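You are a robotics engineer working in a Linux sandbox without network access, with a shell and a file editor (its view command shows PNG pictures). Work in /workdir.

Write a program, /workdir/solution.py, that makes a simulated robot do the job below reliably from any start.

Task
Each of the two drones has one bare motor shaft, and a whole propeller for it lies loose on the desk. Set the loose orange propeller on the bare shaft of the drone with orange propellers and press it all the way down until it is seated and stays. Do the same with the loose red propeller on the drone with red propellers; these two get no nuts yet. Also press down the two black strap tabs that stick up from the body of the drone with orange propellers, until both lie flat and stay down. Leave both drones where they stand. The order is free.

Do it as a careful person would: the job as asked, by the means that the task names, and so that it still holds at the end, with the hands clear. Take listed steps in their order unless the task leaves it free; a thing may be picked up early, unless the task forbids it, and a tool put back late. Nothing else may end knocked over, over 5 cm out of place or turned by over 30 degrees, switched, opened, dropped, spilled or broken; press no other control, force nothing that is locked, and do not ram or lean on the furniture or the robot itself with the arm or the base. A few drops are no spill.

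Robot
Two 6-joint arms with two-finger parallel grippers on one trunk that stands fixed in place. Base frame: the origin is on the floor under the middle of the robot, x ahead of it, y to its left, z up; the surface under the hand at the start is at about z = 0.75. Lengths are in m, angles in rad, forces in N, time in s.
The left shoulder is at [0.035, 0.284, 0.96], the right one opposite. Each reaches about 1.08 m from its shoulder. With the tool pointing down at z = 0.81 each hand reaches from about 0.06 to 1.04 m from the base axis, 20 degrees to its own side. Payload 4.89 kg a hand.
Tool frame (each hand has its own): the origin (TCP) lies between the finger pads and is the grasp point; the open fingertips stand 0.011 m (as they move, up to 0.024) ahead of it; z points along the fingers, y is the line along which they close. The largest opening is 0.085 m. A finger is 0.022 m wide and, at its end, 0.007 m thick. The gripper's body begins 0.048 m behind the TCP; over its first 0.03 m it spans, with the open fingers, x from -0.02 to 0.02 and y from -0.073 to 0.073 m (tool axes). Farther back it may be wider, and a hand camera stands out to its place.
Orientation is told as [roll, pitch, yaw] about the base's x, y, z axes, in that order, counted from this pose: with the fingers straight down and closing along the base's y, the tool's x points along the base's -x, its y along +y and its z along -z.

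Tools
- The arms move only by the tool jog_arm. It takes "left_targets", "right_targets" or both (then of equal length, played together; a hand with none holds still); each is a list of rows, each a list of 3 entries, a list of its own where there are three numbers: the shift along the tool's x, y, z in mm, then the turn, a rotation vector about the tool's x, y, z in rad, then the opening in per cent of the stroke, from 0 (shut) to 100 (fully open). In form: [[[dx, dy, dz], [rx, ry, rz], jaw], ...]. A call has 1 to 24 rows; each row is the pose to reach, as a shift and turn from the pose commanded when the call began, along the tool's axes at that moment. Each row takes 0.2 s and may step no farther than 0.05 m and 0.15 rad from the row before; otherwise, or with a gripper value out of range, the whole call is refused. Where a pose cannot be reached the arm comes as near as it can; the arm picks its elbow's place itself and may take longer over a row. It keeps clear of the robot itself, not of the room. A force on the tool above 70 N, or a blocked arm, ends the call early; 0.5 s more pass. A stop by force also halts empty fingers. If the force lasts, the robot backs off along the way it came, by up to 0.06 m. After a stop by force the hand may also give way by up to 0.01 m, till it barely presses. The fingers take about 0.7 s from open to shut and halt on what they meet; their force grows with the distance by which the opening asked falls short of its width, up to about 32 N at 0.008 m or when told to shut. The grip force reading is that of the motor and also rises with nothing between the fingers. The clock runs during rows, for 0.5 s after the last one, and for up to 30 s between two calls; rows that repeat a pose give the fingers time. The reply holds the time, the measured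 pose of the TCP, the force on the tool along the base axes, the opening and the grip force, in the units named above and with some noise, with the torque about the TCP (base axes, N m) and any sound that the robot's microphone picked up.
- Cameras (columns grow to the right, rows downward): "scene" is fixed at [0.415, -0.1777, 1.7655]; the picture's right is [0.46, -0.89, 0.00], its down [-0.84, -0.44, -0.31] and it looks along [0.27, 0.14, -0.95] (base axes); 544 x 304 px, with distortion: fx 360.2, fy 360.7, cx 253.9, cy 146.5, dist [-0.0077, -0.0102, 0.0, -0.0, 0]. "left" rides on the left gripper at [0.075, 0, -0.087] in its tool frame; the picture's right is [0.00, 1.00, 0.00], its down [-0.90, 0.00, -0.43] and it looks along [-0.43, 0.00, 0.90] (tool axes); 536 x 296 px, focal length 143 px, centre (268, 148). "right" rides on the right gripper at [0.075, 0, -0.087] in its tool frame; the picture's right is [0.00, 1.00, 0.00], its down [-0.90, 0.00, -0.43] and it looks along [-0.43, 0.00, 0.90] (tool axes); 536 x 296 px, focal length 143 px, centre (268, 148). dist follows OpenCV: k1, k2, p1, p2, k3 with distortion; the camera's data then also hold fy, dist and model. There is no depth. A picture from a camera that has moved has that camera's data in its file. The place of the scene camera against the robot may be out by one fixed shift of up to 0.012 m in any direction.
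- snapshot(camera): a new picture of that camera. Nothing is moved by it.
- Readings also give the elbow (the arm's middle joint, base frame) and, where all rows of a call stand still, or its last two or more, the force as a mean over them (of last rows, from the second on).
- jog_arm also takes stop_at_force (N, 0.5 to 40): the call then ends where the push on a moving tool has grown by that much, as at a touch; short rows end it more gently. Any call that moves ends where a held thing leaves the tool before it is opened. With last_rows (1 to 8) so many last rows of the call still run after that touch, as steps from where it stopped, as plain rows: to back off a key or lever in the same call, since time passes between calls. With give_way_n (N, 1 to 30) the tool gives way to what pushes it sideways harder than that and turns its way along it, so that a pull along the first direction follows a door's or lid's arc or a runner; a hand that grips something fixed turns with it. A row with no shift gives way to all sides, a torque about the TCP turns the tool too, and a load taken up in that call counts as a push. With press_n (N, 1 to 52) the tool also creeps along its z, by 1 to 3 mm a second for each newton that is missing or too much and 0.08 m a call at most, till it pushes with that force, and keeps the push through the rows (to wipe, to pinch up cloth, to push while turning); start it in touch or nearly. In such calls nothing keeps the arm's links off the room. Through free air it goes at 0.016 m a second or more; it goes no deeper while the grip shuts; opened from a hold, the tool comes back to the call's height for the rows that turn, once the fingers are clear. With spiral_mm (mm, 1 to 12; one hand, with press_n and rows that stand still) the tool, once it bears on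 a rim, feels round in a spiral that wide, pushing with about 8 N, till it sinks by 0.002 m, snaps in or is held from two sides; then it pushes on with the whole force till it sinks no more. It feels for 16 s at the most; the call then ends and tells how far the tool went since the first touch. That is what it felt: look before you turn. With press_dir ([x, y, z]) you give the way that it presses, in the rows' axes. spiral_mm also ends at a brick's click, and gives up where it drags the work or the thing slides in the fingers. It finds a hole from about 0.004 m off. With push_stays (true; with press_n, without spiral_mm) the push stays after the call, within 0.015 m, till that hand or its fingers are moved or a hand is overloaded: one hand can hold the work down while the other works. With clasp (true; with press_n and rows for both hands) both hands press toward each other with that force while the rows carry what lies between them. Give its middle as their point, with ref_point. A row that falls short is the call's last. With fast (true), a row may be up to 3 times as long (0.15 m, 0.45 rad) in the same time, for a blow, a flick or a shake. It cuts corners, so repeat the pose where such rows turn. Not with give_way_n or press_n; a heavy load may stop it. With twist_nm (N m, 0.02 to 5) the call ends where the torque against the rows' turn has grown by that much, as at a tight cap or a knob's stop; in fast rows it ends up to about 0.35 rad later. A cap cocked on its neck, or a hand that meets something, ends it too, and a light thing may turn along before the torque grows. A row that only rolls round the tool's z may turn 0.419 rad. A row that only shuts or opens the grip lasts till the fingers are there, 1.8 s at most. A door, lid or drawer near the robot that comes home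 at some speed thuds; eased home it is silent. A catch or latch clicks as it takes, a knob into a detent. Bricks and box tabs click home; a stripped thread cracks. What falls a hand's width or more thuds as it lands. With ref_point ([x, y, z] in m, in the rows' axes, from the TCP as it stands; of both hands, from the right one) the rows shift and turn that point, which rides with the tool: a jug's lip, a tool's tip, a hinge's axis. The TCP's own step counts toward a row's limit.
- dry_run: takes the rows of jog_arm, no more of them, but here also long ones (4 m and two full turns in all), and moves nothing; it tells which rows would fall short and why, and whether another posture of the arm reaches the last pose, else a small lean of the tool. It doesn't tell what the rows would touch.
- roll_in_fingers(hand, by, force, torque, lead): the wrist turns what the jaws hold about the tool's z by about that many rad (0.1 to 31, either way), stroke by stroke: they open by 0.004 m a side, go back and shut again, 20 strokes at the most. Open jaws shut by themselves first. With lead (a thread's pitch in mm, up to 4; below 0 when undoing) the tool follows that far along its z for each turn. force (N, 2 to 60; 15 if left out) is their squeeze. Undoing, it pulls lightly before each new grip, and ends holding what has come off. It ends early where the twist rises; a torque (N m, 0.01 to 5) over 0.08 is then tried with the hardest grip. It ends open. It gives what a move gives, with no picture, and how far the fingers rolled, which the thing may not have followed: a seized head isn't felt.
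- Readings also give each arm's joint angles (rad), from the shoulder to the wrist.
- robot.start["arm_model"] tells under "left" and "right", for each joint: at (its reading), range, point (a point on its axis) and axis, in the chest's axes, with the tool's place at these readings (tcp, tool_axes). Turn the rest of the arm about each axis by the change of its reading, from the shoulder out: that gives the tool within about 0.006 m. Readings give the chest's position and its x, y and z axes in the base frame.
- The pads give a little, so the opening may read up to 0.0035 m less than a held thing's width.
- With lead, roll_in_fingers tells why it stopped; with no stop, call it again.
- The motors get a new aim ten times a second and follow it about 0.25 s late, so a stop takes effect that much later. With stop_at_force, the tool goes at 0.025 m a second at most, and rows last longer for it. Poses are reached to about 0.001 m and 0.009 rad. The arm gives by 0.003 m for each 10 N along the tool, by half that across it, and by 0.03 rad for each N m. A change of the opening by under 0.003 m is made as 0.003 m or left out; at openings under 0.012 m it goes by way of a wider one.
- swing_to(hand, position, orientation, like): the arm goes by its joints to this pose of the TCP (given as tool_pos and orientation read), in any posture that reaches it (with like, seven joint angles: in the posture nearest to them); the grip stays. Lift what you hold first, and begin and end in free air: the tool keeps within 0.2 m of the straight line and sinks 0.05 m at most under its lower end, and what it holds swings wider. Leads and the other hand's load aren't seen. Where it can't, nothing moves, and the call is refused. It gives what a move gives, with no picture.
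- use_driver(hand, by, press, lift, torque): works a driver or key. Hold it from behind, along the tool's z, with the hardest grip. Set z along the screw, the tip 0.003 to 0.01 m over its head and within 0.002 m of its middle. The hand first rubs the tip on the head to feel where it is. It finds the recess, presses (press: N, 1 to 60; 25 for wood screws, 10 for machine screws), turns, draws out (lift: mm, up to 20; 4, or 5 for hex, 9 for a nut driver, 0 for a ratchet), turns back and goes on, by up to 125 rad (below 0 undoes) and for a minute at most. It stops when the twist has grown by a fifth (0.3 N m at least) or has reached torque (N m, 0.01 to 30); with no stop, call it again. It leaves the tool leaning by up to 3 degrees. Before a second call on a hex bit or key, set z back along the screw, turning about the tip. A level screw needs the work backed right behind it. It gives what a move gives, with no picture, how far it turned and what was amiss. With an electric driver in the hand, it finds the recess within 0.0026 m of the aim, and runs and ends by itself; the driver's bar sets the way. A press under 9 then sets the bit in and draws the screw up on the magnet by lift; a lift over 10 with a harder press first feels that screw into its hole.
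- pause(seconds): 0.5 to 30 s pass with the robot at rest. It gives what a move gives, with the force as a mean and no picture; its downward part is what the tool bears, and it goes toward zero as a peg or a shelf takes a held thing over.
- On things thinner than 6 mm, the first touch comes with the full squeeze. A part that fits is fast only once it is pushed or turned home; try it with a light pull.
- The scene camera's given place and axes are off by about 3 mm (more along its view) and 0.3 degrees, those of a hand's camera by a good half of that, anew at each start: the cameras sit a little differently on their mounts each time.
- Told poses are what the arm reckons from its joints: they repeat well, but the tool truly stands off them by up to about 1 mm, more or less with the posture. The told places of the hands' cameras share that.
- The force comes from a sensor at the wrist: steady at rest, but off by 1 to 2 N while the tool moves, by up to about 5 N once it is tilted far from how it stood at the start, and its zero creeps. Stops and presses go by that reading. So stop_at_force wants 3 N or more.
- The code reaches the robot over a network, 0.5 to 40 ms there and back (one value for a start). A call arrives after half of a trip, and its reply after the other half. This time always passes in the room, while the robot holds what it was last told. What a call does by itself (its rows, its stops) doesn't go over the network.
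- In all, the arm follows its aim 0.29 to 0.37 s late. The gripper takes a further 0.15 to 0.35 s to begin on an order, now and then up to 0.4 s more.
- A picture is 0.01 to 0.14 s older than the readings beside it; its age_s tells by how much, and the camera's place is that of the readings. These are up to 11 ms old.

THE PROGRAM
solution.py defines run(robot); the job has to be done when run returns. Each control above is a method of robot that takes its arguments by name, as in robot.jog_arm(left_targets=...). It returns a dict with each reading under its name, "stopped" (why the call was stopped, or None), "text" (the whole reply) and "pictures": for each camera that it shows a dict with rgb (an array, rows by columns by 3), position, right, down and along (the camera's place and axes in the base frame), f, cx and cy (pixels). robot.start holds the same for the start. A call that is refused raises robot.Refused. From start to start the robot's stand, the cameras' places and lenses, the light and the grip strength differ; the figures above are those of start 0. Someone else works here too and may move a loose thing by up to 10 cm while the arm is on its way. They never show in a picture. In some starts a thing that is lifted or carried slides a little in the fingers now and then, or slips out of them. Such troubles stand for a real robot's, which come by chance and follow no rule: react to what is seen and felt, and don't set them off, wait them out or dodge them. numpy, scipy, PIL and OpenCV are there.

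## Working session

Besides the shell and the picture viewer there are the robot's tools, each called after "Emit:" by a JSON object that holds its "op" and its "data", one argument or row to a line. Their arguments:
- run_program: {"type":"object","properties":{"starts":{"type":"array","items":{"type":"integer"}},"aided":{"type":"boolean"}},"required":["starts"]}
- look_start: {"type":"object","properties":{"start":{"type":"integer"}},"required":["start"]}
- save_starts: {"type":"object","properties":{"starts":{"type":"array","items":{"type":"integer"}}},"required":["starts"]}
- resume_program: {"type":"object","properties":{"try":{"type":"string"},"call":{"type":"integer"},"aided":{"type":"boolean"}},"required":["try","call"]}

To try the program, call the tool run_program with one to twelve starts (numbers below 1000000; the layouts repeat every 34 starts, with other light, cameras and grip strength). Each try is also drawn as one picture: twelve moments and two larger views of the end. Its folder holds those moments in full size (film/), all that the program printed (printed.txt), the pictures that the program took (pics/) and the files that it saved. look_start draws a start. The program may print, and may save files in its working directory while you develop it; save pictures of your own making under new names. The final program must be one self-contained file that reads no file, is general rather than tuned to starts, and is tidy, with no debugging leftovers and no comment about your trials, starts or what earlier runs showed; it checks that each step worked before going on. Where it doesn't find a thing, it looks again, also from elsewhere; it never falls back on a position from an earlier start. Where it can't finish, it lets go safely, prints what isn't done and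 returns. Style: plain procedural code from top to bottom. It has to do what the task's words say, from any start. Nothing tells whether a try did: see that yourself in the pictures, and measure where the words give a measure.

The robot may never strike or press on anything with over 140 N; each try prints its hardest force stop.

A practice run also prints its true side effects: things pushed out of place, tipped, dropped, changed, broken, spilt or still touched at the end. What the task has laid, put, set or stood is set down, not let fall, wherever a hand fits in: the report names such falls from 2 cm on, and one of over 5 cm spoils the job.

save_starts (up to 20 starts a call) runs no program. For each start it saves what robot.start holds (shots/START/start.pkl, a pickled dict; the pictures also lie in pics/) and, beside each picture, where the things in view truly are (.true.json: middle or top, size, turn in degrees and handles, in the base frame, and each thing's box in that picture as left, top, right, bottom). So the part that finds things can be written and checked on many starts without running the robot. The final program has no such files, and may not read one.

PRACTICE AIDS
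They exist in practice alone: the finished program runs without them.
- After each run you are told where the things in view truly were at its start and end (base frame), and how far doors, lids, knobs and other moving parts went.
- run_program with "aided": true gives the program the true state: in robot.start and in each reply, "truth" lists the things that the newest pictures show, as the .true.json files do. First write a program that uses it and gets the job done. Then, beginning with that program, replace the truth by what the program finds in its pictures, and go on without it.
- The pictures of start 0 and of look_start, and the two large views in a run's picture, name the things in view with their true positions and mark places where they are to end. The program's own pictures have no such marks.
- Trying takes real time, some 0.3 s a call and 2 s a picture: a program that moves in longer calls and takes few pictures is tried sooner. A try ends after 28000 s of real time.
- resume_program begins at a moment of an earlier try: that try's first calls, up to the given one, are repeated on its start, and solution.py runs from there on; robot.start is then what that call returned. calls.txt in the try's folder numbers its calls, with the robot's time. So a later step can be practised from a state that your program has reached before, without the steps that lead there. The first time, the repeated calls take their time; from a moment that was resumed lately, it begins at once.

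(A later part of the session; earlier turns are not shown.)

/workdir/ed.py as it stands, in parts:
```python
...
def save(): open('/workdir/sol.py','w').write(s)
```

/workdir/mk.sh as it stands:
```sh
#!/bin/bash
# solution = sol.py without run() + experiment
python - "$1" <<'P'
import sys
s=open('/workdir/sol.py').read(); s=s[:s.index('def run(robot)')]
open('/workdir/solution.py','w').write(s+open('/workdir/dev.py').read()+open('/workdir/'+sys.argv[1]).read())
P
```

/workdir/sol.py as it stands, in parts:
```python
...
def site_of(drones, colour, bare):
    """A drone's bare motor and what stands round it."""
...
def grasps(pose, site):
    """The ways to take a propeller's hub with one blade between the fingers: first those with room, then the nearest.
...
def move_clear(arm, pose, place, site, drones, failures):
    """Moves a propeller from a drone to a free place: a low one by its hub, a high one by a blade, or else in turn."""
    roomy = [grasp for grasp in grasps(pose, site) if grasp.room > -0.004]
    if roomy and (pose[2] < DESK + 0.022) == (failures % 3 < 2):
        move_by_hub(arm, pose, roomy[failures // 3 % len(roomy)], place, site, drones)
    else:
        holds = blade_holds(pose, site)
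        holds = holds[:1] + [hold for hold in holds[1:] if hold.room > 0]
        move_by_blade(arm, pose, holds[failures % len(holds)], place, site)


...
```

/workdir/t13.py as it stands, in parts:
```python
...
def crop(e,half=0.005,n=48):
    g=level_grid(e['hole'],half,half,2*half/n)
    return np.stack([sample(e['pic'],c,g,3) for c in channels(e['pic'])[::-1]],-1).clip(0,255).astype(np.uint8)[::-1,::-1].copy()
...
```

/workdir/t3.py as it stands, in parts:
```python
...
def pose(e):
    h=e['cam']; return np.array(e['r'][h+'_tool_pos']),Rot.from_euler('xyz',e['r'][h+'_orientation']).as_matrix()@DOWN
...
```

```bash
cd /workdir && sed -n 328,616p sol.py
```

```text
def reading(arm, name):
    return np.array(arm.state[f'{arm.side}_{name}'])


def tool_pose(arm):
    return reading(arm, 'tool_pos'), tool_axes(reading(arm, 'orientation'))


def jog(arm, shifts, turns=None, **options):
    """Plays rows given in the tool's axes and tells why they stopped early, if they did."""
    turns = np.zeros((len(shifts), 3)) if turns is None else turns
    rows = [[(1000 * np.asarray(shift, float)).tolist(), np.asarray(turn).tolist(), arm.opening]
            for shift, turn in zip(shifts, turns)]
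    arm.state = arm.robot.jog_arm(**{f'{arm.side}_targets': rows}, **options)
    arm.parked = False
    if arm.state['stopped'] and not options: log('  STOP', arm.state['stopped'], reading(arm, 'tool_pos'), reading(arm, 'grip_width')) #DEV
    return arm.state['stopped']


def move_to(arm, position, yaw, pitch=0.0, step=0.04, **options):
    """Moves the tool on a straight line to a pose in the base frame and tells why it did not get there, if so."""
    for _ in range(4):
        here, axes = tool_pose(arm)
        start = np.r_[here, reading(arm, 'orientation')]
        change = np.r_[position, 0.0, pitch, yaw] - start
        count = int(np.ceil(max(np.linalg.norm(change[:3]) / step, np.linalg.norm(change[3:]) / 0.115, 1)))
        poses = [start + change * min(row / count, 1) for row in range(1, min(count + 1, 24) + 1)]
        turns = [Rotation.from_matrix(axes.T @ tool_axes(pose[3:])).as_rotvec() for pose in poses]
        if jog(arm, [axes.T @ (pose[:3] - here) for pose in poses], turns, **options):
            return arm.state['stopped']
        if count < 24:
            break
    return 'fell short' if np.linalg.norm(reading(arm, 'tool_pos') - position) > 0.006 else None


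def shift(arm, change, step=0.02, **options):
    """Shifts the tool by a vector of the base frame, in rows no longer than step."""
    count = max(1, int(np.ceil(np.linalg.norm(change) / step)))
    rows = np.minimum(np.arange(1, count + 2) / count, 1)[:, None] * change
    return jog(arm, rows @ tool_pose(arm)[1], **options)


def set_fingers(arm, opening):
    arm.opening = float(opening)
    jog(arm, np.zeros((5, 3)))


def rise_to(arm, height):
    missing = height - reading(arm, 'tool_pos')[2]
    return shift(arm, missing * UP, 0.015) if missing > 0.002 else None


def cross_to(arm, position, yaw, pitch):
    """Moves through free air; a turn that would leave the arm's reach on the way is made nearer to the trunk."""
    stopped = move_to(arm, position, yaw, pitch)
    if stopped == 'fell short' and np.linalg.norm(reading(arm, 'orientation') - [0.0, pitch, yaw]) > 0.1:
        nearer = reading(arm, 'tool_pos') - [0.1, 0.0, 0.0]
        log('  detour', nearer, position, yaw) #DEV
        stopped = move_to(arm, nearer, yaw, pitch) or move_to(arm, position, yaw, pitch)
    return stopped


def travel_to(arm, position, yaw, pitch=0.0, **options):
    """Goes to a pose by a way that stays high until the tool is over it; the options hold for the way down."""
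    rise_to(arm, TRAVEL_HEIGHT)
    stopped = cross_to(arm, at_height(position, max(position[2], TRAVEL_HEIGHT)), yaw, pitch)
    return move_to(arm, position, yaw, pitch, **options) if position[2] < TRAVEL_HEIGHT else stopped


def overreach(position, yaw, pitch):
    """The level vector by which a pose of the tool lies beyond the reach of the arm on its side."""
    foot = ARM_FOOT * [1, np.copysign(1, position[1]), 1]
    wrist = at_height(position + tool_axes([0, pitch, yaw]) @ WRIST - foot, 0.0)
    return wrist * max(0.0, 1 - WRIST_REACH / np.linalg.norm(wrist))


def strain(place, yaw):
    """How awkward it is for the leaning hand to work at a place: its turn, and far more any lack of reach."""
    return abs(yaw) + 300 * np.linalg.norm(overreach(*leaning_at(at_height(place, DESK), yaw)))


def corner_of(arm):
    position, axes = tool_pose(arm)
    return position + axes @ CORNER


def leaning_at(corner, yaw, lean=LEAN):
    """The tool's position, yaw and pitch that put the leaning fingers' corner at a place."""
    return corner - tool_axes([0, lean, yaw]) @ CORNER, yaw, lean


def park(arm):
    if not arm.parked:
        rise_to(arm, TRAVEL_HEIGHT)
        arm.opening = 100.0
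        move_to(arm, [0.58, 0.45 if arm.side == 'left' else -0.45, DESK + 0.28], 0.0)
        arm.parked = True


def arm_for(arms, place):
    """The arm on this place's side, with the other one out of its way."""
    side, other = ('left', 'right') if place[1] > 0 else ('right', 'left')
    park(arms[other])
    return arms[side]


def look(arm):
    return arm.robot.snapshot(camera=arm.side)['pictures'][arm.side]


def look_down(arm, place, camera_height, yaw=0.0, pitch=0.09):
    """A picture taken with the hand's camera straight above a place, or as near to that as the arm reaches."""
    position = at_height(place, camera_height) - tool_axes([0, pitch, yaw]) @ CAMERA
    arm.opening = 100.0
    travel_to(arm, position - overreach(position, yaw, pitch), yaw, pitch)
    return look(arm)


# ---------------------------------------------------------------- finding

def examine_drone(arm, pose):
    """What a view from above tells about the drone near this pose, or None if there is none."""
    for _ in range(3):
        picture = look_down(arm, pose, DESK + 0.30, wrapped(pose[2], np.pi))
        near = [found for found, score in drones_in(picture) if score > 0.3 and apart(found, pose) < 0.13]
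        if not near:
            return None
        aim, pose = pose, near[0]
        if apart(pose, aim) < 0.015:
            break
    seen = [propellers_at(picture, motor[None], MOUNTED_HEIGHT, 1)[0] for motor in motor_places(pose, MOUNTED_HEIGHT)]
    scores = np.array([score for _, score in seen])
    log('  drone', np.round(pose, 4), np.round(scores, 2)) #DEV
    if np.sum(scores > 0.45) < 2:
        return None
    mounted = [propeller for propeller, score in seen if score > 0.45]
    colour = blade_colour(picture, placed(mounted, BLADES + MOUNTED_HEIGHT * UP))
    return SimpleNamespace(pose=pose, colour=colour, mounted=scores, raised=raised_tabs(picture, pose))


def find_drone(arms, colour, drones):
    """Looks for the drone with propellers of this colour, first where it was last seen, and notes it in drones."""
    if colour in drones:
        last = drones.pop(colour)
        drone = examine_drone(arm_for(arms, last.pose), last.pose)
        if drone:
            drones[drone.colour] = drone
    for place in LOOKOUTS:
        if colour in drones:
            break
        for pose, score in drones_in(look_down(arm_for(arms, place), place, DESK + 0.35)):
            if score > 0.3 and colour not in drones and all(apart(pose, known.pose) > 0.1 for known in drones.values()):
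                drone = examine_drone(arm_for(arms, pose), pose)
                if drone:
                    drones[drone.colour] = drone
    return drones.get(colour)


def site_of(drones, colour, bare):
    """A drone's bare motor and what stands round it."""
    pose = drones[colour].pose
    motor = motor_places(pose, SHAFT_TIP)[bare]
    motors = np.concatenate([motor_places(drone.pose, MOUNTED_HEIGHT) for drone in drones.values()])
    other_motors = motors[apart(motors, motor) > 0.01]
    circles = np.concatenate([*(placed(drone.pose, FRAME) for drone in drones.values()),
                              other_motors * [1, 1, 0] + BLADE_LENGTH * UP])
    outward = pose[2] + np.sign(MOTORS[bare, 1]) * np.pi / 2
    yaw = min(wrapped(outward + np.radians([-45, 0, 45])), key=lambda angle: strain(motor, angle))
    return SimpleNamespace(colour=colour, motor=motor, other_motors=other_motors, circles=circles,
                           outward=outward, yaw=yaw)


def clearance(places, site):
    """How far places are, on the level, from the drones and the sweep of their mounted propellers."""
    return np.min(apart(np.asarray(places)[..., None, :], site.circles) - site.circles[:, 2], -1)


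def is_open(place, site):
    """Whether a propeller with its hub at this place is clear of the drones, however it is turned."""
    return clearance(place, site) > BLADE_LENGTH + 0.005


def examine_propeller(arm, place, site):
    """The pose in space of the loose propeller if it is near this place, however it lies, or None."""
    pictures = [look_down(arm, place[:2] + np.array(aside), DESK + 0.26)
                for aside in ([0.02, 0], [-0.06, -0.07], [-0.06, 0.07])]
    pose, score = tilted_propeller_in(pictures, place, site.other_motors)
    colours = [blade_colour(picture, tilted(pose[None], BLADES)) for picture in pictures]
    log('  tilted', np.round(pose[:3], 3), round(np.degrees(np.linalg.norm(pose[3:5]))), round(score, 2), colours.count(site.colour)) #DEV
    # Steep poses fit the drones' own parts more easily, so they have to fit better.
    return pose if score > (0.42 if tilt_of(pose) < 0.7 else 0.53) and colours.count(site.colour) >= 2 else None


def find_propeller(arms, site, near):
    """The pose in space of the loose propeller, or None."""
    suspects = [site.motor + 0.02 * heading(site.outward)]
    for place in [near, *sorted(LOOKOUTS, key=lambda lookout: apart(lookout, near))]:
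        poses = loose_propellers_in(look_down(arm_for(arms, place), place, DESK + 0.33), site.colour, site.other_motors)
        for x, y, angle in poses:
            if is_open((x, y), site):
                return np.array([x, y, LOOSE_HEIGHT, 0.0, 0.0, angle])
        for suspect in poses[:1] + suspects:
            pose = examine_propeller(arm_for(arms, suspect), suspect, site)
            if pose is not None:
                return pose
        suspects = []
    return None


# ---------------------------------------------------------------- the strap tabs

def press_tab(arm, pose, name):
    """Folds a tab over with the shut fingers, coming from outside, and presses it onto its strap."""
    u, v = TABS[name]
    yaw = wrapped(pose[2], np.pi)
    outside, over, onto = placed(pose, [(u, np.sign(v) * 0.095, STRAP_TOP + 0.008), (u, v, STRAP_TOP + 0.008),
                                        (u, v, STRAP_TOP - 0.015)]) + FINGERTIP * UP
    arm.opening = 0.0
    if not travel_to(arm, outside, yaw, stop_at_force=5):
        move_to(arm, over, yaw, step=0.008, stop_at_force=12)
        move_to(arm, onto, yaw, step=0.003, stop_at_force=6)
    log('  pressed', name, reading(arm, 'tool_pos'), 'click' in arm.state['text']) #DEV
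    rise_to(arm, TRAVEL_HEIGHT)


def press_tabs(arms, drones):
    """Presses the orange drone's tabs until a fresh look shows none of them raised."""
    for presses_left in (3, 2, 1, 0):
        drone = find_drone(arms, 'orange', drones)
        if not (drone and drone.raised and presses_left):
            return
        for name in drone.raised:
            press_tab(arm_for(arms, drone.pose), drone.pose, name)


# ---------------------------------------------------------------- the propellers

def holds_hub(arm):
    return HELD_WIDTH[0] < reading(arm, 'grip_width') < HELD_WIDTH[1]


def grasps(pose, site):
    """The ways to take a propeller's hub with one blade between the fingers: first those with room, then the nearest.

    The steeper side of the fingers' corner faces the other two blades, so the hand leans more over the one blade
    than over the gap across from it.
    """
    outline = [(ahead, side * half_width, 0.0) for side in (-1, 1)
               for ahead, half_width in ((-0.012, 0.015), (0.005, 0.024), (0.03, 0.03), (0.06, 0.0))]
    mirror, middle = np.copysign(1, site.motor[1]), np.mean(YAW_RANGE)
    ways = []
    for sixth in range(6):
        wanted = middle + wrapped(mirror * (pose[5] + sixth * np.pi / 3 + TWIST[site.colour]) - middle)
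        yaw = mirror * np.clip(wanted, *YAW_RANGE)
        room = clearance(placed([pose[0], pose[1], yaw], outline), site).min()
        trouble = strain(pose, yaw) + 300 * max(0.0, 0.02 - room) + 15 * abs(wanted - mirror * yaw)
        ways.append(SimpleNamespace(yaw=yaw, lean=LEAN if sixth % 2 else np.pi / 2 - LEAN, room=room, trouble=trouble))
    return sorted(ways, key=lambda way: way.trouble)


def hub_of(arm, grip):
    position, axes = tool_pose(arm)
    return position + axes @ grip


def held_hole(arm, picture, grip):
    """Where the hole of the held hub is now, or None if the hub has left its place in the fingers."""
    return hole_in(picture, hub_of(arm, grip), 0.003) if holds_hub(arm) else None


def squeeze(arm, *openings):
    """Narrows the fingers through these openings until they grip something."""
    for opening in openings:
        set_fingers(arm, opening)
        if reading(arm, 'grip_force') >= 10:
            break


def let_go(arm):
    set_fingers(arm, max(arm.opening, 24))
    rise_to(arm, TRAVEL_HEIGHT)


def pinch_hub(arm, pose, yaw):
    """Shuts the leaning fingers' corner on a flat propeller's hub; gives the height of what it lies on, or None."""
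    ahead = heading(yaw)
    arm.opening = 28.0
    if travel_to(arm, *leaning_at(pose[:3] - 0.013 * ahead + 0.024 * UP, yaw), stop_at_force=5):
        return None
```

```bash
cd /workdir && cat dev.py; cat e206.py; cat dig.sh; tail -40 runs/076_start1/log.txt | cut -c1-200
```

```text
import pickle
np.set_printoptions(precision=4, suppress=True)
K = {}
def look(arm):
    r = arm.robot.snapshot(camera=arm.side)
    for t in r.get('truth') or []: K[t['name']] = t
    return r['pictures'][arm.side]
def setup(robot):
    return {side: SimpleNamespace(robot=robot, side=side, state=robot.start, opening=100.0, parked=False) for side in ('left', 'right')}
def tru(name):
    t = K.get(name, {}); return t.get('centre'), t.get('yaw'), t.get('tilt'), t.get('foot_top_z')
RED = 'red nose starboard propeller'; AMBER = 'amber nose port propeller'
ATTEMPTS = 30
NAME = {'orange': AMBER, 'red': RED}
MOT = {'orange': 'amber drone nose port motor', 'red': 'red drone nose starboard motor'}
class Done(Exception): pass
CUR = {'watch': False}
def drop(arm, over, yaw, drones, pose, grip, colour):
    d = DROPS.pop(0)
    if d is None:
        put_down(arm, pose, reading(arm, 'orientation')[2], drones); raise Done
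    shaft = at_height(over + tool_axes([0, LEAN, yaw]) @ grip, SHAFT_TIP)
    fwd = shaft - pose[:3]; fwd[2] = 0; fwd /= np.linalg.norm(fwd)
    if carry(arm, *peering_at(shaft + d[0] * fwd + d[1] * np.cross(UP, fwd), yaw), drones): log('REAL SLIP')
    set_fingers(arm, 24); rise_to(arm, TRAVEL_HEIGHT)
    look(arm); log('DROP', d, colour, tru(NAME[colour]))
_jog = jog
def jog(arm, shifts, turns=None, **options):
    s = _jog(arm, shifts, turns, **options)
    if CUR['watch']:
        import sys
        f = sys._getframe(1)
        while f.f_code.co_name not in ('lift_by_blade', 'move_by_blade', 'move_by_hub', 'move_clear'): f = f.f_back
        if reading(arm, 'tool_pos')[2] < TRAVEL_HEIGHT - 0.005 or CUR['m'] is None:
            look(arm); m = np.array(tru(MOT[CUR['colour']])[0])
            moved = 0 if CUR['m'] is None else 1000 * apart(m, CUR['m']); CUR['m'] = m
            log('     %s:%d z %.3f w %.4f %s' % (f.f_code.co_name, f.f_lineno, reading(arm, 'tool_pos')[2], reading(arm, 'grip_width'), 'STOP' if s else ''), tru(NAME[CUR['colour']]), 'MOVED %.0f' % moved if moved > 1.9 else '')
    return s
_mc = move_clear
def move_clear(arm, pose, place, site, drones, failures):
    CUR.update(watch=True, m=None, colour=site.colour); log('RESCUE')
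    _mc(arm, pose, place, site, drones, failures)
    CUR['watch'] = False
_fd = find_drone
def find_drone(arms, colour, drones):
    old = drones[colour].pose if colour in drones else None
    d = _fd(arms, colour, drones)
    if d and old is not None and (apart(d.pose, old) > 0.004 or abs(d.pose[2] - old[2]) > 0.04): log('  DRONE MOVED', np.round(d.pose - old, 3))
    return d
def run(robot):
    arms = setup(robot); drones = {}
    rng = np.random.default_rng(int(abs(robot.start['left_tool_pos'][0]) * 1e6) + int(robot.start['pictures']['left']['rgb'].sum()))
    find_drone(arms, 'orange', drones); find_drone(arms, 'red', drones)
    for colour in ('orange', 'red'):
        DROPS[:] = [(round(rng.uniform(-0.012, 0.02), 3), round(rng.uniform(-0.006, 0.006), 3)) for _ in range(4)]
        try: print(colour, fit_propeller(arms, colour, drones), len(DROPS))
        except Done: print(colour, 'all rescued')
    for arm in arms.values(): park(arm)
#!/bin/bash
# digest of a rig log
grep -E "DROP|MOVED|REAL|by hub|  blade \[|propeller|no hold|STOP|fingertips|press|detour" $1 | grep -v "^  held" | sed 's/np.float64//g; s/move_by_//; s/, \[[0-9.]*, [0-9.]*\])//; s/stopped in row//; s/; the commanded pose is now the measured one//' | cut -c1-130
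  tilted [ 0.677 -0.133  0.764] 13 0.79 3
  propeller orange [ 0.677 -0.133  0.764 -0.074 -0.22  -0.174]
RESCUE
     move_by_hub:750 z 0.900 w 0.0201  ([0.67, -0.143, 0.761], -128.0, 10, [0.745, 0.777]) 
     move_by_hub:750 z 0.814 w 0.0201  ([0.67, -0.143, 0.761], -128.0, 10, [0.745, 0.777]) 
     move_by_hub:753 z 0.808 w 0.0201  ([0.67, -0.143, 0.761], -128.0, 10, [0.745, 0.777]) 
     move_by_hub:754 z 0.804 w 0.0201 STOP ([0.67, -0.143, 0.761], -128.0, 9, [0.745, 0.777]) 
  by hub -0.43 0.89 -0.003 True floor 0.7802 0.0201 0.1 [-2.   3.1  1.8]
  by hub failed -0.43 -0.003 0.7801936038913432 stopped in row 4 (right hand): the force on the to
     move_by_hub:765 z 0.804 w 0.0201  ([0.67, -0.143, 0.761], -128.0, 9, [0.745, 0.777]) 
  drone [ 0.7742 -0.0773 -0.152 ] [-0.    0.96  0.99  0.94]
  tab nose -19.770462
  tab tail -7.35833
  tilted [ 0.678 -0.132  0.765] 7 0.8 3
  propeller orange [ 0.678 -0.132  0.765 -0.043 -0.12  -0.163]
RESCUE
     move_by_hub:750 z 0.900 w 0.0201  ([0.67, -0.143, 0.761], -128.0, 9, [0.745, 0.777]) 
     move_by_hub:750 z 0.814 w 0.0201  ([0.67, -0.143, 0.761], -128.0, 9, [0.745, 0.777]) 
     move_by_hub:753 z 0.809 w 0.0201  ([0.67, -0.143, 0.761], -128.0, 9, [0.745, 0.777]) 
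     move_by_hub:754 z 0.802 w 0.0201 STOP ([0.67, -0.143, 0.761], -128.0, 9, [0.745, 0.777]) 
  by hub -0.42 0.89 -0.003 True floor 0.7784 0.0201 0.0 [-2.2  3.3  1.5]
  by hub failed -0.42 -0.003 0.7784234016615811 stopped in row 5 (right hand): the force on the to
     move_by_hub:765 z 0.802 w 0.0201  ([0.67, -0.143, 0.761], -128.0, 9, [0.745, 0.777]) 
  drone [ 0.7742 -0.0771 -0.1258] [0.   0.92 0.99 0.94]
  tab nose -17.824303
  tab tail 8.54393
  tilted [ 0.678 -0.132  0.763] 9 0.79 3
  propeller orange [ 0.678 -0.132  0.763 -0.096 -0.13  -0.156]
RESCUE
  blade [ [ 0.648 -0.169  0.763] 0.014
     move_by_blade:784 z 0.900 w 0.0267  ([0.67, -0.143, 0.761], -128.0, 9, [0.745, 0.777]) 
     move_by_blade:784 z 0.812 w 0.0267  ([0.67, -0.143, 0.761], -128.0, 9, [0.745, 0.777]) 
     move_by_blade:785 z 0.779 w 0.0267 STOP ([0.67, -0.143, 0.761], -128.0, 9, [0.745, 0.777]) 
  STOP stopped in row 5 (right hand): the held thing left the tool; the commanded pose is now the measured one [ 0.6473 -0.1688  0.7817] 0.0084
     move_by_blade:789 z 0.782 w 0.0084 STOP ([0.671, -0.143, 0.763], -128.0, 7, [0.751, 0.774]) MOVED 2
  blade [ taken 0.7787 0.7817 0.0084 [-2.5  1.   5.7] 6.7
     move_by_blade:798 z 0.782 w 0.0267  ([0.671, -0.143, 0.761], -127.0, 9, [0.745, 0.777]) 
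  drone [ 0.7736 -0.0758 -0.1248] [0.   0.89 0.99 0.88]
  tab nose -17.191551
  tab tail -6.013115
```

```bash
cd /workdir && cp sol.py sol_v8a.py && python - <<'P'
s=open('sol.py').read()
s=s.replace("""    outline = [(ahead, side * half_width, 0.0) for side in (-1, 1)
               for ahead""","""    outline = [(ahead, side * half_width, 0.0) for side in (-1, -0.5, 0.5, 1)
               for ahead""")
open('sol.py','w').write(s)
P
cat > t_g.py <<'P'
import numpy as np, sol
from types import SimpleNamespace as NS
np.set_printoptions(precision=3, suppress=True)
def show(dp, pose, colour, bare):
    drones={colour:NS(pose=np.array(dp))}
    site=sol.site_of(drones,colour,bare)
    print('motor',site.motor, 'rel', np.array(pose[:2])-site.motor[:2])
    for g in sol.grasps(np.array(pose),site): print('  yaw %.2f lean %.2f room %.4f trouble %.1f'%(g.yaw,g.lean,g.room,g.trouble))
show([0.7742,-0.0773,-0.152],[0.677,-0.133,0.764,-0.074,-0.22,-0.174],'orange',0)
P
python t_g.py; grep -hE "^  drone|propeller|by hub" runs/069_start2/log.txt | cut -c1-140 | awk 'NR<200' | tail -120 | grep -B2 -A1 "by hub" | head -90
```

```text
motor [ 0.694 -0.157  0.797] rel [-0.017  0.024]
  yaw 1.66 lean 0.89 room -0.0015 trouble 8.1
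  yaw 2.71 lean 0.68 room -0.0013 trouble 9.1
  yaw -0.43 lean 0.89 room -0.0107 trouble 9.7
  yaw 0.61 lean 0.68 room -0.0114 trouble 10.0
  yaw -1.48 lean 0.68 room -0.0105 trouble 10.6
  yaw -2.53 lean 0.89 room -0.0074 trouble 10.7
  by hub 2.33 1 0.003 True floor 0.7641 0.0065 0.3 [ 0.5 -2.2  4.3]
  by hub failed 2.33 1 0.003 0.7660284176451894 
  drone [ 0.8283 -0.1256 -0.0723] [-0.07  0.93  0.95  0.87]
--
  drone [ 0.8298 -0.1252 -0.0648] [-0.07  0.98  0.96  0.87]
  propeller orange [ 0.738 -0.183  0.766 -0.258  0.014  0.529]
  by hub 2.36 1 0.005 True floor 0.7641 0.0065 0.1 [ 1.4 -1.8  2. ]
  by hub failed 2.36 1 0.005 0.7662150905890854 
  drone [ 0.8301 -0.1254 -0.0648] [-0.1   0.98  0.96  0.93]
  propeller orange [ 0.74  -0.182  0.765 -0.263  0.001  0.488]
  by hub 2.32 1 0.004 True floor 0.7650 0.0076 0.0 [ 0.8 -2.4  1.2]
  by hub failed 2.32 1 0.004 0.7667612180574898 
  drone [ 0.8316 -0.1253 -0.0648] [-0.12  0.96  0.95  0.89]
  propeller orange [ 0.741 -0.181  0.766 -0.277  0.001  0.459]
  by hub 2.29 1 0.005 True floor 0.7638 0.0083 0.2 [ 1.8 -1.3  1.7]
  by hub failed 2.29 1 0.005 0.7661700862526625 stopped in row 2 (right hand): the held thing left
  drone [ 0.8336 -0.1254 -0.0648] [-0.15  0.99  0.96  0.96]
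--
  drone [ 0.8337 -0.1259 -0.061 ] [-0.05  0.99  0.95  0.95]
  propeller orange [ 0.737 -0.181  0.765 -0.255 -0.003  0.579]
  by hub 2.41 1 0.012 True floor 0.7627 0.0079 0.0 [ 1.1 -2.6  1.5]
  by hub failed 2.41 1 0.012 0.765502070834062 stopped in row 2 (right hand): the held thing left
  drone [ 0.8348 -0.1254 -0.0498] [0.01 0.99 0.94 0.97]
  propeller orange [ 0.741 -0.184  0.766 -0.27   0.023  0.581]
  by hub 2.42 1 0.008 True floor 0.7617 0.013 43.9 [ 1.2 -2.4  0.7]
  by hub failed 2.42 1 0.008 0.7766962498348083 stopped in row 2 (right hand): the force on the to
  drone [ 0.8184 -0.1239 -0.1745] [-0.04  0.96  0.95  0.81]
  propeller orange [ 0.713 -0.245  0.763  0.373 -0.059 -0.773]
  by hub -2.08 -1 0.025 False floor 0.7626 0.0137 18.2 [ 0.1 -1.1  0.9]
  drone [ 0.8181 -0.1236 -0.167 ] [0.15 0.95 0.94 0.78]
--
  drone [ 0.8181 -0.1232 -0.167 ] [0.02 0.97 0.95 0.81]
  propeller orange [ 0.723 -0.157  0.761 -0.165  0.196  0.343]
  by hub 2.18 1 0.005 True floor 0.7598 0.0133 16.5 [ 1.3 -2.9  0.3]
  drone [ 0.8178 -0.1233 -0.152 ] [0.15 0.97 0.95 0.73]
--
  drone [ 0.8181 -0.1234 -0.1483] [0.13 0.97 0.95 0.79]
  propeller orange [ 0.717 -0.164  0.761 -0.099  0.054  0.25 ]
  by hub 2.08 1 0.01 True floor 0.7579 0.0133 16.6 [ 1.6 -2.5  3.6]
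  drone [ 0.818  -0.1235 -0.1483] [0.15 0.97 0.96 0.81]
--
  drone [0.7899 0.1302 0.4326] [0.61 0.02 0.82 0.86]
  propeller red [0.69  0.141 0.764 0.261 0.062 0.296]
  by hub -2.59 -1 0.008 True floor 0.7577 0.0133 16.0 [-0.2 -0.1 -0.3]
  drone [0.7913 0.132  0.4626] [ 0.62 -0.01  0.85  0.89]
--
  drone [0.7913 0.1311 0.4588] [ 0.61 -0.04  0.86  0.85]
  propeller red [ 0.671  0.156  0.761  0.831  1.148 -0.742]
  by hub 0.57 -1 0.002 False floor 0.7634 0.0083 0.0 [0.3 1.7 1. ]
  by hub failed 0.57 -1 0.002 0.764802117601347 stopped in row 1 (left hand): the held thing left 
  drone [0.7894 0.1309 0.4813] [0.64 0.   0.86 0.87]
  propeller red [ 0.655  0.152  0.756 -0.147 -0.397 -0.22 ]
  by hub -2.05 1 0.014 True floor 0.7581 0.0076 0.0 [ 0.4  0.1 -1.1]
  by hub failed -2.05 1 0.014 0.7600420137160219 
  drone [0.7891 0.1322 0.4513] [0.6  0.16 0.85 0.87]
  propeller red [ 0.655  0.151  0.757  0.061 -0.36  -0.014]
  by hub -0.8 -1 0.01 True floor 0.7577 0.0079 0.0 [-0.4  0.6 -0.4]
  by hub failed -0.8 -1 0.01 0.7587893125843513 
  drone [0.7881 0.1293 0.4551] [0.5  0.01 0.83 0.85]
  propeller red [ 0.655  0.152  0.757  0.036 -0.417 -0.004]
  by hub 2.35 1 0.006 False floor 0.7549 0.0083 0.7 [1.3 1.5 3.3]
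  by hub failed 2.35 1 0.006 0.7577483427025176 
  drone [0.7892 0.1322 0.4476] [0.55 0.15 0.85 0.87]
--
  drone [0.7893 0.1338 0.4663] [0.63 0.01 0.85 0.84]
  propeller red [ 0.652  0.151  0.756  0.222  0.064 -0.259]
  by hub -2.09 1 0.021 True floor 0.7551 0.0079 0.1 [0.1 0.1 0. ]
  by hub failed -2.09 1 0.021 0.756315762949813 
  drone [0.7916 0.1313 0.4588] [ 0.63 -0.04  0.85  0.85]
```

```bash
cd /workdir && ./mk.sh e207.py && grep -n "TRIES" solution.py
```

```text
924:    for failures in range(TRIES):
933:TRIES = 3
```

Emit:
{"op": "resume_program", "data": {
  "try": "069_start1",
  "call": 34,
  "aided": true
}}

```text
start 1: the program ran to its end; ended at 178 s after 84 calls; force stops 0; side effects: none; picture: runs/078_start1/film.png
truly, at the start (base frame, m): amber drone nose port motor middle [0.695, -0.155, 0.776], turned to -0.0 degrees (shut 0.0, open 360.0); red drone nose starboard motor middle [0.715, 0.259, 0.776], turned to 0.0 degrees (shut 0.0, open 360.0); amber drone nose strap tab middle [0.789, -0.025, 0.808], turned to 70.0 degrees (shut 0.0, open 70.0); amber drone tail strap tab middle [0.814, -0.151, 0.817], turned to 70.0 degrees (shut 0.0, open 70.0); amber nose port propeller middle [0.7, -0.346, 0.757], turned -90.0 degrees; red nose port propeller middle [0.69, 0.069, 0.786], turned -89.0 degrees; red drone nose port motor middle [0.686, 0.081, 0.775], turned to 0.3 degrees (shut 0.0, open 360.0); red drone nose strap tab middle [0.777, 0.197, 0.796], turned to -0.0 degrees (shut 0.0, open 70.0); red drone nose battery strap middle [0.772, 0.172, 0.79], slid to -0.0 (shut -0.003, open 0.003); red-propeller drone middle [0.767, 0.159, 0.777], turned -99.0 degrees; amber nose starboard propeller middle [0.727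, 0.038, 0.788], turned -90.0 degrees; amber drone nose starboard motor middle [0.723, 0.026, 0.776], turned to -0.1 degrees (shut 0.0, open 360.0); amber tail port propeller middle [0.818, -0.171, 0.788], turned -90.0 degrees; amber drone nose battery strap middle [0.781, -0.08, 0.797], slid to -0.0 (shut -0.003, open 0.003); red drone tail strap tab middle [0.807, 0.115, 0.797], turned to -0.0 degrees (shut 0.0, open 70.0); red drone tail battery strap middle [0.812, 0.14, 0.792], slid to -0.0 (shut -0.003, open 0.003)
truly, at the end (base frame, m): amber drone nose port motor middle [0.697, -0.157, 0.776], turned to 2.8 degrees (shut 0.0, open 360.0); red drone nose starboard motor middle [0.715, 0.259, 0.776], turned to 0.0 degrees (shut 0.0, open 360.0); amber drone nose strap tab middle [0.788, -0.024, 0.808], turned to 70.0 degrees (shut 0.0, open 70.0); amber drone tail strap tab middle [0.816, -0.149, 0.817], turned to 70.0 degrees (shut 0.0, open 70.0); amber drone power socket middle [0.871, -0.096, 0.805], turned to 32.0 degrees (shut -15.0, open 45.0); amber drone tail battery strap middle [0.823, -0.095, 0.797], slid to 0.0 (shut -0.003, open 0.003); amber drone nose battery strap middle [0.781, -0.079, 0.797], slid to 0.0 (shut -0.003, open 0.003); amber drone power wires middle [0.86, -0.088, 0.787], turned to -0.0 degrees (shut -10.0, open 10.0); amber tail port propeller middle [0.82, -0.169, 0.788], turned -88.0 degrees; amber tail starboard propeller middle [0.855, -0.009, 0.788], turned -89.0 degrees; amber-propeller drone middle [0.775, -0.075, 0.777], turned -97.0 degrees; amber drone tail starboard motor middle [0.854, 0.006, 0.776], turned to -0.9 degrees (shut 0.0, open 360.0); desk pad middle [0.775, -0.047, 0.751], turned -89.0 degrees; propeller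 nut middle [0.819, 0.059, 0.793], turned -90.0 degrees; red tail port propeller middle [0.814, 0.071, 0.786], turned -90.0 degrees; propeller nut middle [0.72, 0.025, 0.795], turned -90.0 degrees
truly, parts that move: amber drone nose port motor turns from 0 (shut) to 360 (open) degrees: -0 at the start, -0 to 2.8 on the way, 2.8 at the end; red drone nose starboard motor turns from 0 (shut) to 360 (open) degrees: 0 at the start, 0 to 0 on the way, 0 at the end; amber drone nose strap tab turns from 0 (shut) to 70 (open) degrees: 70 at the start, 70 to 70 on the way, 70 at the end; amber drone tail strap tab turns from 0 (shut) to 70 (open) degrees: 70 at the start, 70 to 70 on the way, 70 at the end; red drone nose port motor turns from 0 (shut) to 360 (open) degrees: 0.3 at the start, 0.3 to 0.7 on the way, 0.7 at the end; red drone nose strap tab turns from 0 (shut) to 70 (open) degrees: -0 at the start, -0 to -0 on the way, -0 at the end; red drone nose battery strap slides from -3 (shut) to 3 (open) mm: -0 at the start, -0 to -0 on the way, -0 at the end; amber drone nose starboard motor turns from 0 (shut) to 360 (open) degrees: -0.1 at the start, -1.5 to -0 on the way, -1.5 at the end
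  propeller orange [ 0.677 -0.133  0.765 -0.083 -0.192 -0.164]
     move_by_hub:754 z 0.785 w 0.0201 STOP ([0.67, -0.143, 0.761], -128.0, 9, [0.745, 0.777])
  STOP stopped in row 1 (right hand): the held thing left the tool; the commanded pose is now the measured one [ 0.6781 -0.11
     move_by_hub:758 z 0.789 w 0.0115 STOP ([0.664, -0.144, 0.76], -127.0, 9, [0.745, 0.776])
  by hub 1.67 0.89 -0.003 True floor 0.7618 0.0115 0.1 [0.2 0.3 1. ]
  by hub failed 1.67 -0.003 0.7652934460644492 stopped in row 1 (right hand): the held thing left
  propeller orange [ 0.672 -0.132  0.763 -0.025 -0.159 -0.134]
     move_by_hub:754 z 0.786 w 0.0205 STOP ([0.663, -0.144, 0.76], -126.0, 9, [0.745, 0.776])
  by hub 1.7 0.89 0.0 True floor 0.7619 0.0115 0.1 [-0.1  0.8  1.1]
  by hub failed 1.7 0.0 0.7641698218104379
  propeller orange [ 0.67  -0.132  0.762 -0.036 -0.111 -0.107]
  blade [ [ 0.642 -0.171  0.761] 0.019
     move_by_blade:785 z 0.778 w 0.0276 STOP ([0.662, -0.144, 0.76], -125.0, 8, [0.745, 0.775])
  blade [ taken 0.7784 0.7815 0.0087 [-1.4 -0.3  6.2] 9.6
```

```bash
cd /workdir && ls runs/078_start1/pics | head -80; cat runs/078_start1/log.txt | cut -c1-160
```

```text
045_right.json
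045_right.png
047_right.json
047_right.png
050_right.json
050_right.png
052_right.json
052_right.png
056_left.json
056_left.png
059_left.json
059_left.png
063_right.json
063_right.png
065_right.json
065_right.png
067_right.json
067_right.png
070_right.json
070_right.png
072_right.json
072_right.png
073_right.json
073_right.png
076_right.json
076_right.png
078_right.json
078_right.png
080_right.json
080_right.png
083_right.json
083_right.png
085_right.json
085_right.png
089_right.json
089_right.png
091_right.json
091_right.png
093_right.json
093_right.png
096_right.json
096_right.png
098_right.json
098_right.png
101_right.json
101_right.png
103_right.json
103_right.png
104_right.json
104_right.png
106_right.json
106_right.png
109_right.json
109_right.png
111_right.json
111_right.png
113_right.json
113_right.png
115_right.json
115_right.png
119_right.json
119_right.png
121_right.json
121_right.png
124_right.json
124_right.png
126_right.json
126_right.png
128_right.json
128_right.png
130_right.json
130_right.png
133_right.json
133_right.png
135_right.json
135_right.png
137_right.json
137_right.png
140_right.json
140_right.png
  drone [ 0.7749 -0.077  -0.1783] [0.02 0.99 0.99 0.96]
  tab nose -13.952202
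  tab tail 4.9948273
  drone [ 0.7693  0.1585 -0.1595] [0.84 0.23 0.69 0.92]
  tab nose 41.952057
  tab tail 39.023476
  tilted [ 0.677 -0.133  0.765] 12 0.81 3
  propeller orange [ 0.677 -0.133  0.765 -0.083 -0.192 -0.164]
RESCUE
     move_by_hub:750 z 0.900 w 0.0201  ([0.67, -0.143, 0.761], -128.0, 10, [0.745, 0.777]) 
     move_by_hub:750 z 0.814 w 0.0201  ([0.67, -0.143, 0.761], -128.0, 10, [0.745, 0.777]) 
  hole [ 678.8 -131.2  764.9] [1.6 1.5] 0.54 0.8
     move_by_hub:753 z 0.808 w 0.0201  ([0.67, -0.143, 0.761], -128.0, 10, [0.745, 0.777]) 
     move_by_hub:754 z 0.785 w 0.0201 STOP ([0.67, -0.143, 0.761], -128.0, 9, [0.745, 0.777]) 
     move_by_hub:757 z 0.787 w 0.0201  ([0.67, -0.143, 0.761], -128.0, 9, [0.745, 0.777]) 
  STOP stopped in row 1 (right hand): the held thing left the tool; the commanded pose is now the measured one [ 0.6781 -0.1178  0.7889] 0.0115
     move_by_hub:758 z 0.789 w 0.0115 STOP ([0.664, -0.144, 0.76], -127.0, 9, [0.745, 0.776]) 
  by hub 1.67 0.89 -0.003 True floor 0.7618 0.0115 0.1 [0.2 0.3 1. ]
  by hub failed 1.67 -0.003 0.7652934460644492 stopped in row 1 (right hand): the held thing left
     move_by_hub:765 z 0.789 w 0.0205  ([0.664, -0.144, 0.76], -127.0, 9, [0.745, 0.776]) 
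  drone [ 0.7737 -0.0772 -0.1558] [0.08 0.91 0.99 0.96]
  tab nose -13.076767
  tab tail -6.856537
  tilted [ 0.672 -0.132  0.763] 9 0.79 3
  propeller orange [ 0.672 -0.132  0.763 -0.025 -0.159 -0.134]
RESCUE
     move_by_hub:750 z 0.900 w 0.0205  ([0.664, -0.144, 0.76], -127.0, 9, [0.745, 0.776]) 
     move_by_hub:750 z 0.812 w 0.0205  ([0.664, -0.144, 0.76], -127.0, 9, [0.745, 0.776]) 
  hole [ 671.6 -132.1  762.9] [-0.3  0.2] 0.57 0.77
     move_by_hub:753 z 0.807 w 0.0205  ([0.664, -0.144, 0.76], -127.0, 9, [0.745, 0.776]) 
     move_by_hub:754 z 0.786 w 0.0205 STOP ([0.663, -0.144, 0.76], -126.0, 9, [0.745, 0.776]) 
     move_by_hub:757 z 0.788 w 0.0205  ([0.663, -0.144, 0.76], -126.0, 9, [0.745, 0.776]) 
     move_by_hub:758 z 0.788 w 0.0115  ([0.662, -0.144, 0.76], -125.0, 8, [0.745, 0.775]) 
  by hub 1.7 0.89 0.0 True floor 0.7619 0.0115 0.1 [-0.1  0.8  1.1]
  by hub failed 1.7 0.0 0.7641698218104379 
     move_by_hub:765 z 0.788 w 0.0205  ([0.662, -0.144, 0.76], -125.0, 8, [0.745, 0.775]) 
  drone [ 0.774  -0.0766 -0.167 ] [0.07 0.99 0.99 0.97]
  tab nose -14.102829
  tab tail -5.352127
  tilted [ 0.67  -0.132  0.762] 7 0.78 3
  propeller orange [ 0.67  -0.132  0.762 -0.036 -0.111 -0.107]
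RESCUE
  blade [ [ 0.642 -0.171  0.761] 0.019
     move_by_blade:784 z 0.900 w 0.0276  ([0.662, -0.144, 0.76], -125.0, 8, [0.745, 0.775]) 
     move_by_blade:784 z 0.810 w 0.0276  ([0.662, -0.144, 0.76], -125.0, 8, [0.745, 0.775]) 
     move_by_blade:785 z 0.778 w 0.0276 STOP ([0.662, -0.144, 0.76], -125.0, 8, [0.745, 0.775]) 
     move_by_blade:789 z 0.781 w 0.0087  ([0.663, -0.145, 0.763], -125.0, 9, [0.75, 0.776]) 
  blade [ taken 0.7784 0.7815 0.0087 [-1.4 -0.3  6.2] 9.6
     move_by_blade:798 z 0.782 w 0.0276  ([0.664, -0.144, 0.76], -125.0, 8, [0.746, 0.775]) 
  drone [ 0.7737 -0.0771 -0.1595] [0.09 0.94 0.99 0.95]
  tab nose -16.138206
  tab tail -18.881134
```

```bash
cd /workdir && python - <<'P'
from PIL import Image
ims=[Image.open(f'runs/078_start1/pics/{n}_right.png').convert('RGB') for n in ('063','073','078','080','083','104')]
W,H=ims[0].size
out=Image.new('RGB',(1500,1000))
for i,im in enumerate(ims):
    c=im.crop((178,20,358,200)).resize((500,500),Image.LANCZOS)
    out.paste(c,((i%3)*500,(i//3)*500))
out.save('v.png')
P
```

```text
(no output)
```

View /workdir/v.png

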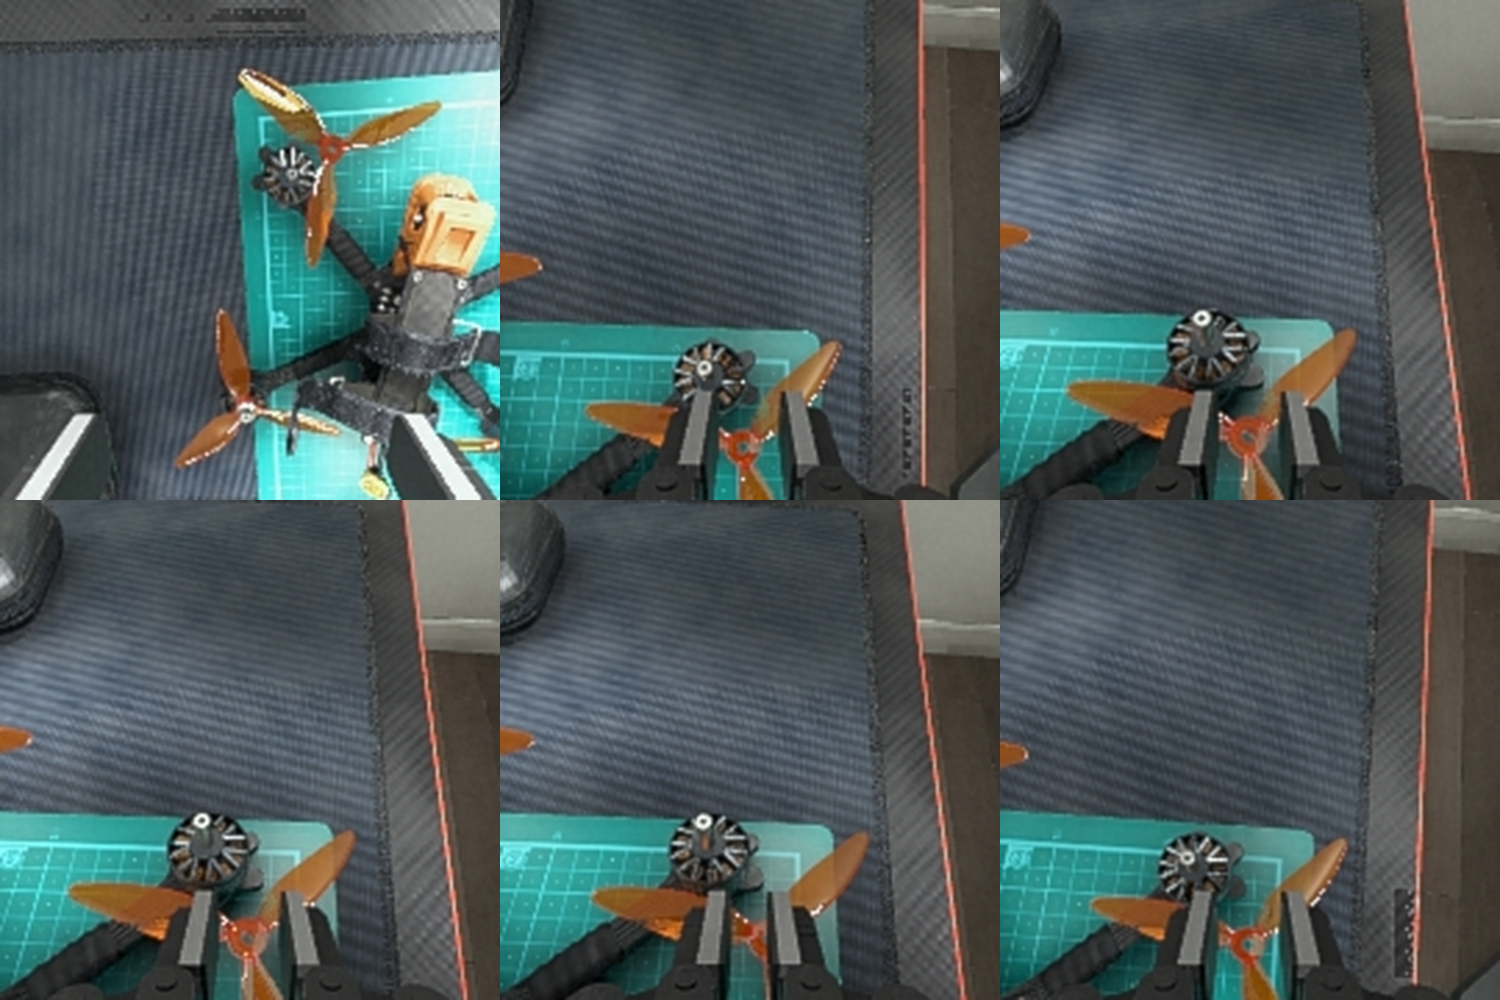

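```bash
cd /workdir && sed -i 's|roomy\[failures // 3 % len(roomy)\]|roomy[failures % len(roomy)]|' sol.py && grep -n "len(roomy)" sol.py && ./mk.sh e207.py
```

```text
806:        move_by_hub(arm, pose, roomy[failures % len(roomy)], place, site, drones)
```

Emit:
{"op": "resume_program", "data": {
  "try": "069_start1",
  "call": 34,
  "aided": true
}}

```text
start 1: the program ran to its end; ended at 178 s after 83 calls; force stops 0; side effects: none; picture: runs/079_start1/film.png
truly, at the start (base frame, m): amber drone nose port motor middle [0.695, -0.155, 0.776], turned to -0.0 degrees (shut 0.0, open 360.0); red drone nose starboard motor middle [0.715, 0.259, 0.776], turned to 0.0 degrees (shut 0.0, open 360.0); amber drone nose strap tab middle [0.789, -0.025, 0.808], turned to 70.0 degrees (shut 0.0, open 70.0); amber drone tail strap tab middle [0.814, -0.151, 0.817], turned to 70.0 degrees (shut 0.0, open 70.0); amber nose port propeller middle [0.7, -0.346, 0.757], turned -90.0 degrees; red nose port propeller middle [0.69, 0.069, 0.786], turned -89.0 degrees; red drone nose port motor middle [0.686, 0.081, 0.775], turned to 0.3 degrees (shut 0.0, open 360.0); red drone nose strap tab middle [0.777, 0.197, 0.796], turned to -0.0 degrees (shut 0.0, open 70.0); red drone nose battery strap middle [0.772, 0.172, 0.79], slid to -0.0 (shut -0.003, open 0.003); red-propeller drone middle [0.767, 0.159, 0.777], turned -99.0 degrees; amber nose starboard propeller middle [0.727, 0.038, 0.788], turned -90.0 degrees; amber drone nose starboard motor middle [0.723, 0.026, 0.776], turned to -0.1 degrees (shut 0.0, open 360.0); amber tail port propeller middle [0.818, -0.171, 0.788], turned -90.0 degrees; amber drone nose battery strap middle [0.781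, -0.08, 0.797], slid to -0.0 (shut -0.003, open 0.003); red drone tail strap tab middle [0.807, 0.115, 0.797], turned to -0.0 degrees (shut 0.0, open 70.0); red drone tail battery strap middle [0.812, 0.14, 0.792], slid to -0.0 (shut -0.003, open 0.003)
truly, at the end (base frame, m): amber drone nose port motor middle [0.697, -0.157, 0.776], turned to 11.0 degrees (shut 0.0, open 360.0); red drone nose starboard motor middle [0.716, 0.259, 0.776], turned to 0.0 degrees (shut 0.0, open 360.0); amber drone nose strap tab middle [0.788, -0.024, 0.808], turned to 70.0 degrees (shut 0.0, open 70.0); amber drone tail strap tab middle [0.817, -0.149, 0.817], turned to 70.0 degrees (shut 0.0, open 70.0); amber drone power socket middle [0.872, -0.095, 0.805], turned to 32.0 degrees (shut -15.0, open 45.0); amber drone tail battery strap middle [0.824, -0.094, 0.797], slid to -0.0 (shut -0.003, open 0.003); amber drone nose battery strap middle [0.781, -0.079, 0.797], slid to -0.0 (shut -0.003, open 0.003); amber drone power wires middle [0.86, -0.087, 0.787], turned to -0.0 degrees (shut -10.0, open 10.0); amber tail port propeller middle [0.821, -0.169, 0.788], turned -88.0 degrees; amber tail starboard propeller middle [0.853, -0.008, 0.788], turned -96.0 degrees; amber-propeller drone middle [0.775, -0.075, 0.777], turned -97.0 degrees; amber drone tail starboard motor middle [0.853, 0.007, 0.776], turned to -7.8 degrees (shut 0.0, open 360.0); desk pad middle [0.775, -0.047, 0.751], turned -89.0 degrees; propeller nut middle [0.818, 0.059, 0.793], turned -89.0 degrees; red tail port propeller middle [0.814, 0.071, 0.786], turned -90.0 degrees; propeller nut middle [0.72, 0.025, 0.795], turned -89.0 degrees
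truly, parts that move: amber drone nose port motor turns from 0 (shut) to 360 (open) degrees: -0 at the start, -0 to 14 on the way, 11 at the end; red drone nose starboard motor turns from 0 (shut) to 360 (open) degrees: 0 at the start, 0 to 0 on the way, 0 at the end; amber drone nose strap tab turns from 0 (shut) to 70 (open) degrees: 70 at the start, 70 to 70 on the way, 70 at the end; amber drone tail strap tab turns from 0 (shut) to 70 (open) degrees: 70 at the start, 70 to 70 on the way, 70 at the end; red drone nose port motor turns from 0 (shut) to 360 (open) degrees: 0.3 at the start, 0.2 to 0.6 on the way, 0.6 at the end; red drone nose strap tab turns from 0 (shut) to 70 (open) degrees: -0 at the start, -0 to -0 on the way, -0 at the end; red drone nose battery strap slides from -3 (shut) to 3 (open) mm: -0 at the start, -0 to -0 on the way, -0 at the end; amber drone nose starboard motor turns from 0 (shut) to 360 (open) degrees: -0.1 at the start, -1 to -0.1 on the way, -1 at the end
  propeller orange [ 0.677 -0.133  0.765 -0.054 -0.171 -0.167]
     move_by_hub:754 z 0.786 w 0.0201 STOP ([0.67, -0.143, 0.761], -128.0, 9, [0.745, 0.777])
  by hub 1.67 0.89 -0.004 True floor 0.7621 0.0121 1.7 [-0.1 -0.4  2. ]
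  by hub failed 1.67 -0.004 0.7639698519475459
  propeller orange [ 0.677 -0.132  0.765 -0.048 -0.09  -0.165]
     move_by_hub:754 z 0.795 w 0.0205 STOP ([0.669, -0.143, 0.76], -128.0, 8, [0.746, 0.775])
  by hub 2.72 0.68 -0.003 True floor 0.7695 0.0205 0.1 [ 1.3 -1.3  1.3]
  by hub failed 2.72 -0.003 0.7695152400032778 stopped in row 8 (right hand): the force on the to
  propeller orange [ 0.676 -0.132  0.765 -0.068 -0.141 -0.161]
  blade [ [ 0.646 -0.169  0.763] 0.015
     move_by_blade:785 z 0.778 w 0.0267 STOP ([0.669, -0.143, 0.761], -128.0, 9, [0.745, 0.777])
  blade [ taken 0.7785 0.7811 0.0096 [-2.1 -0.7  6.1] 9.2
```

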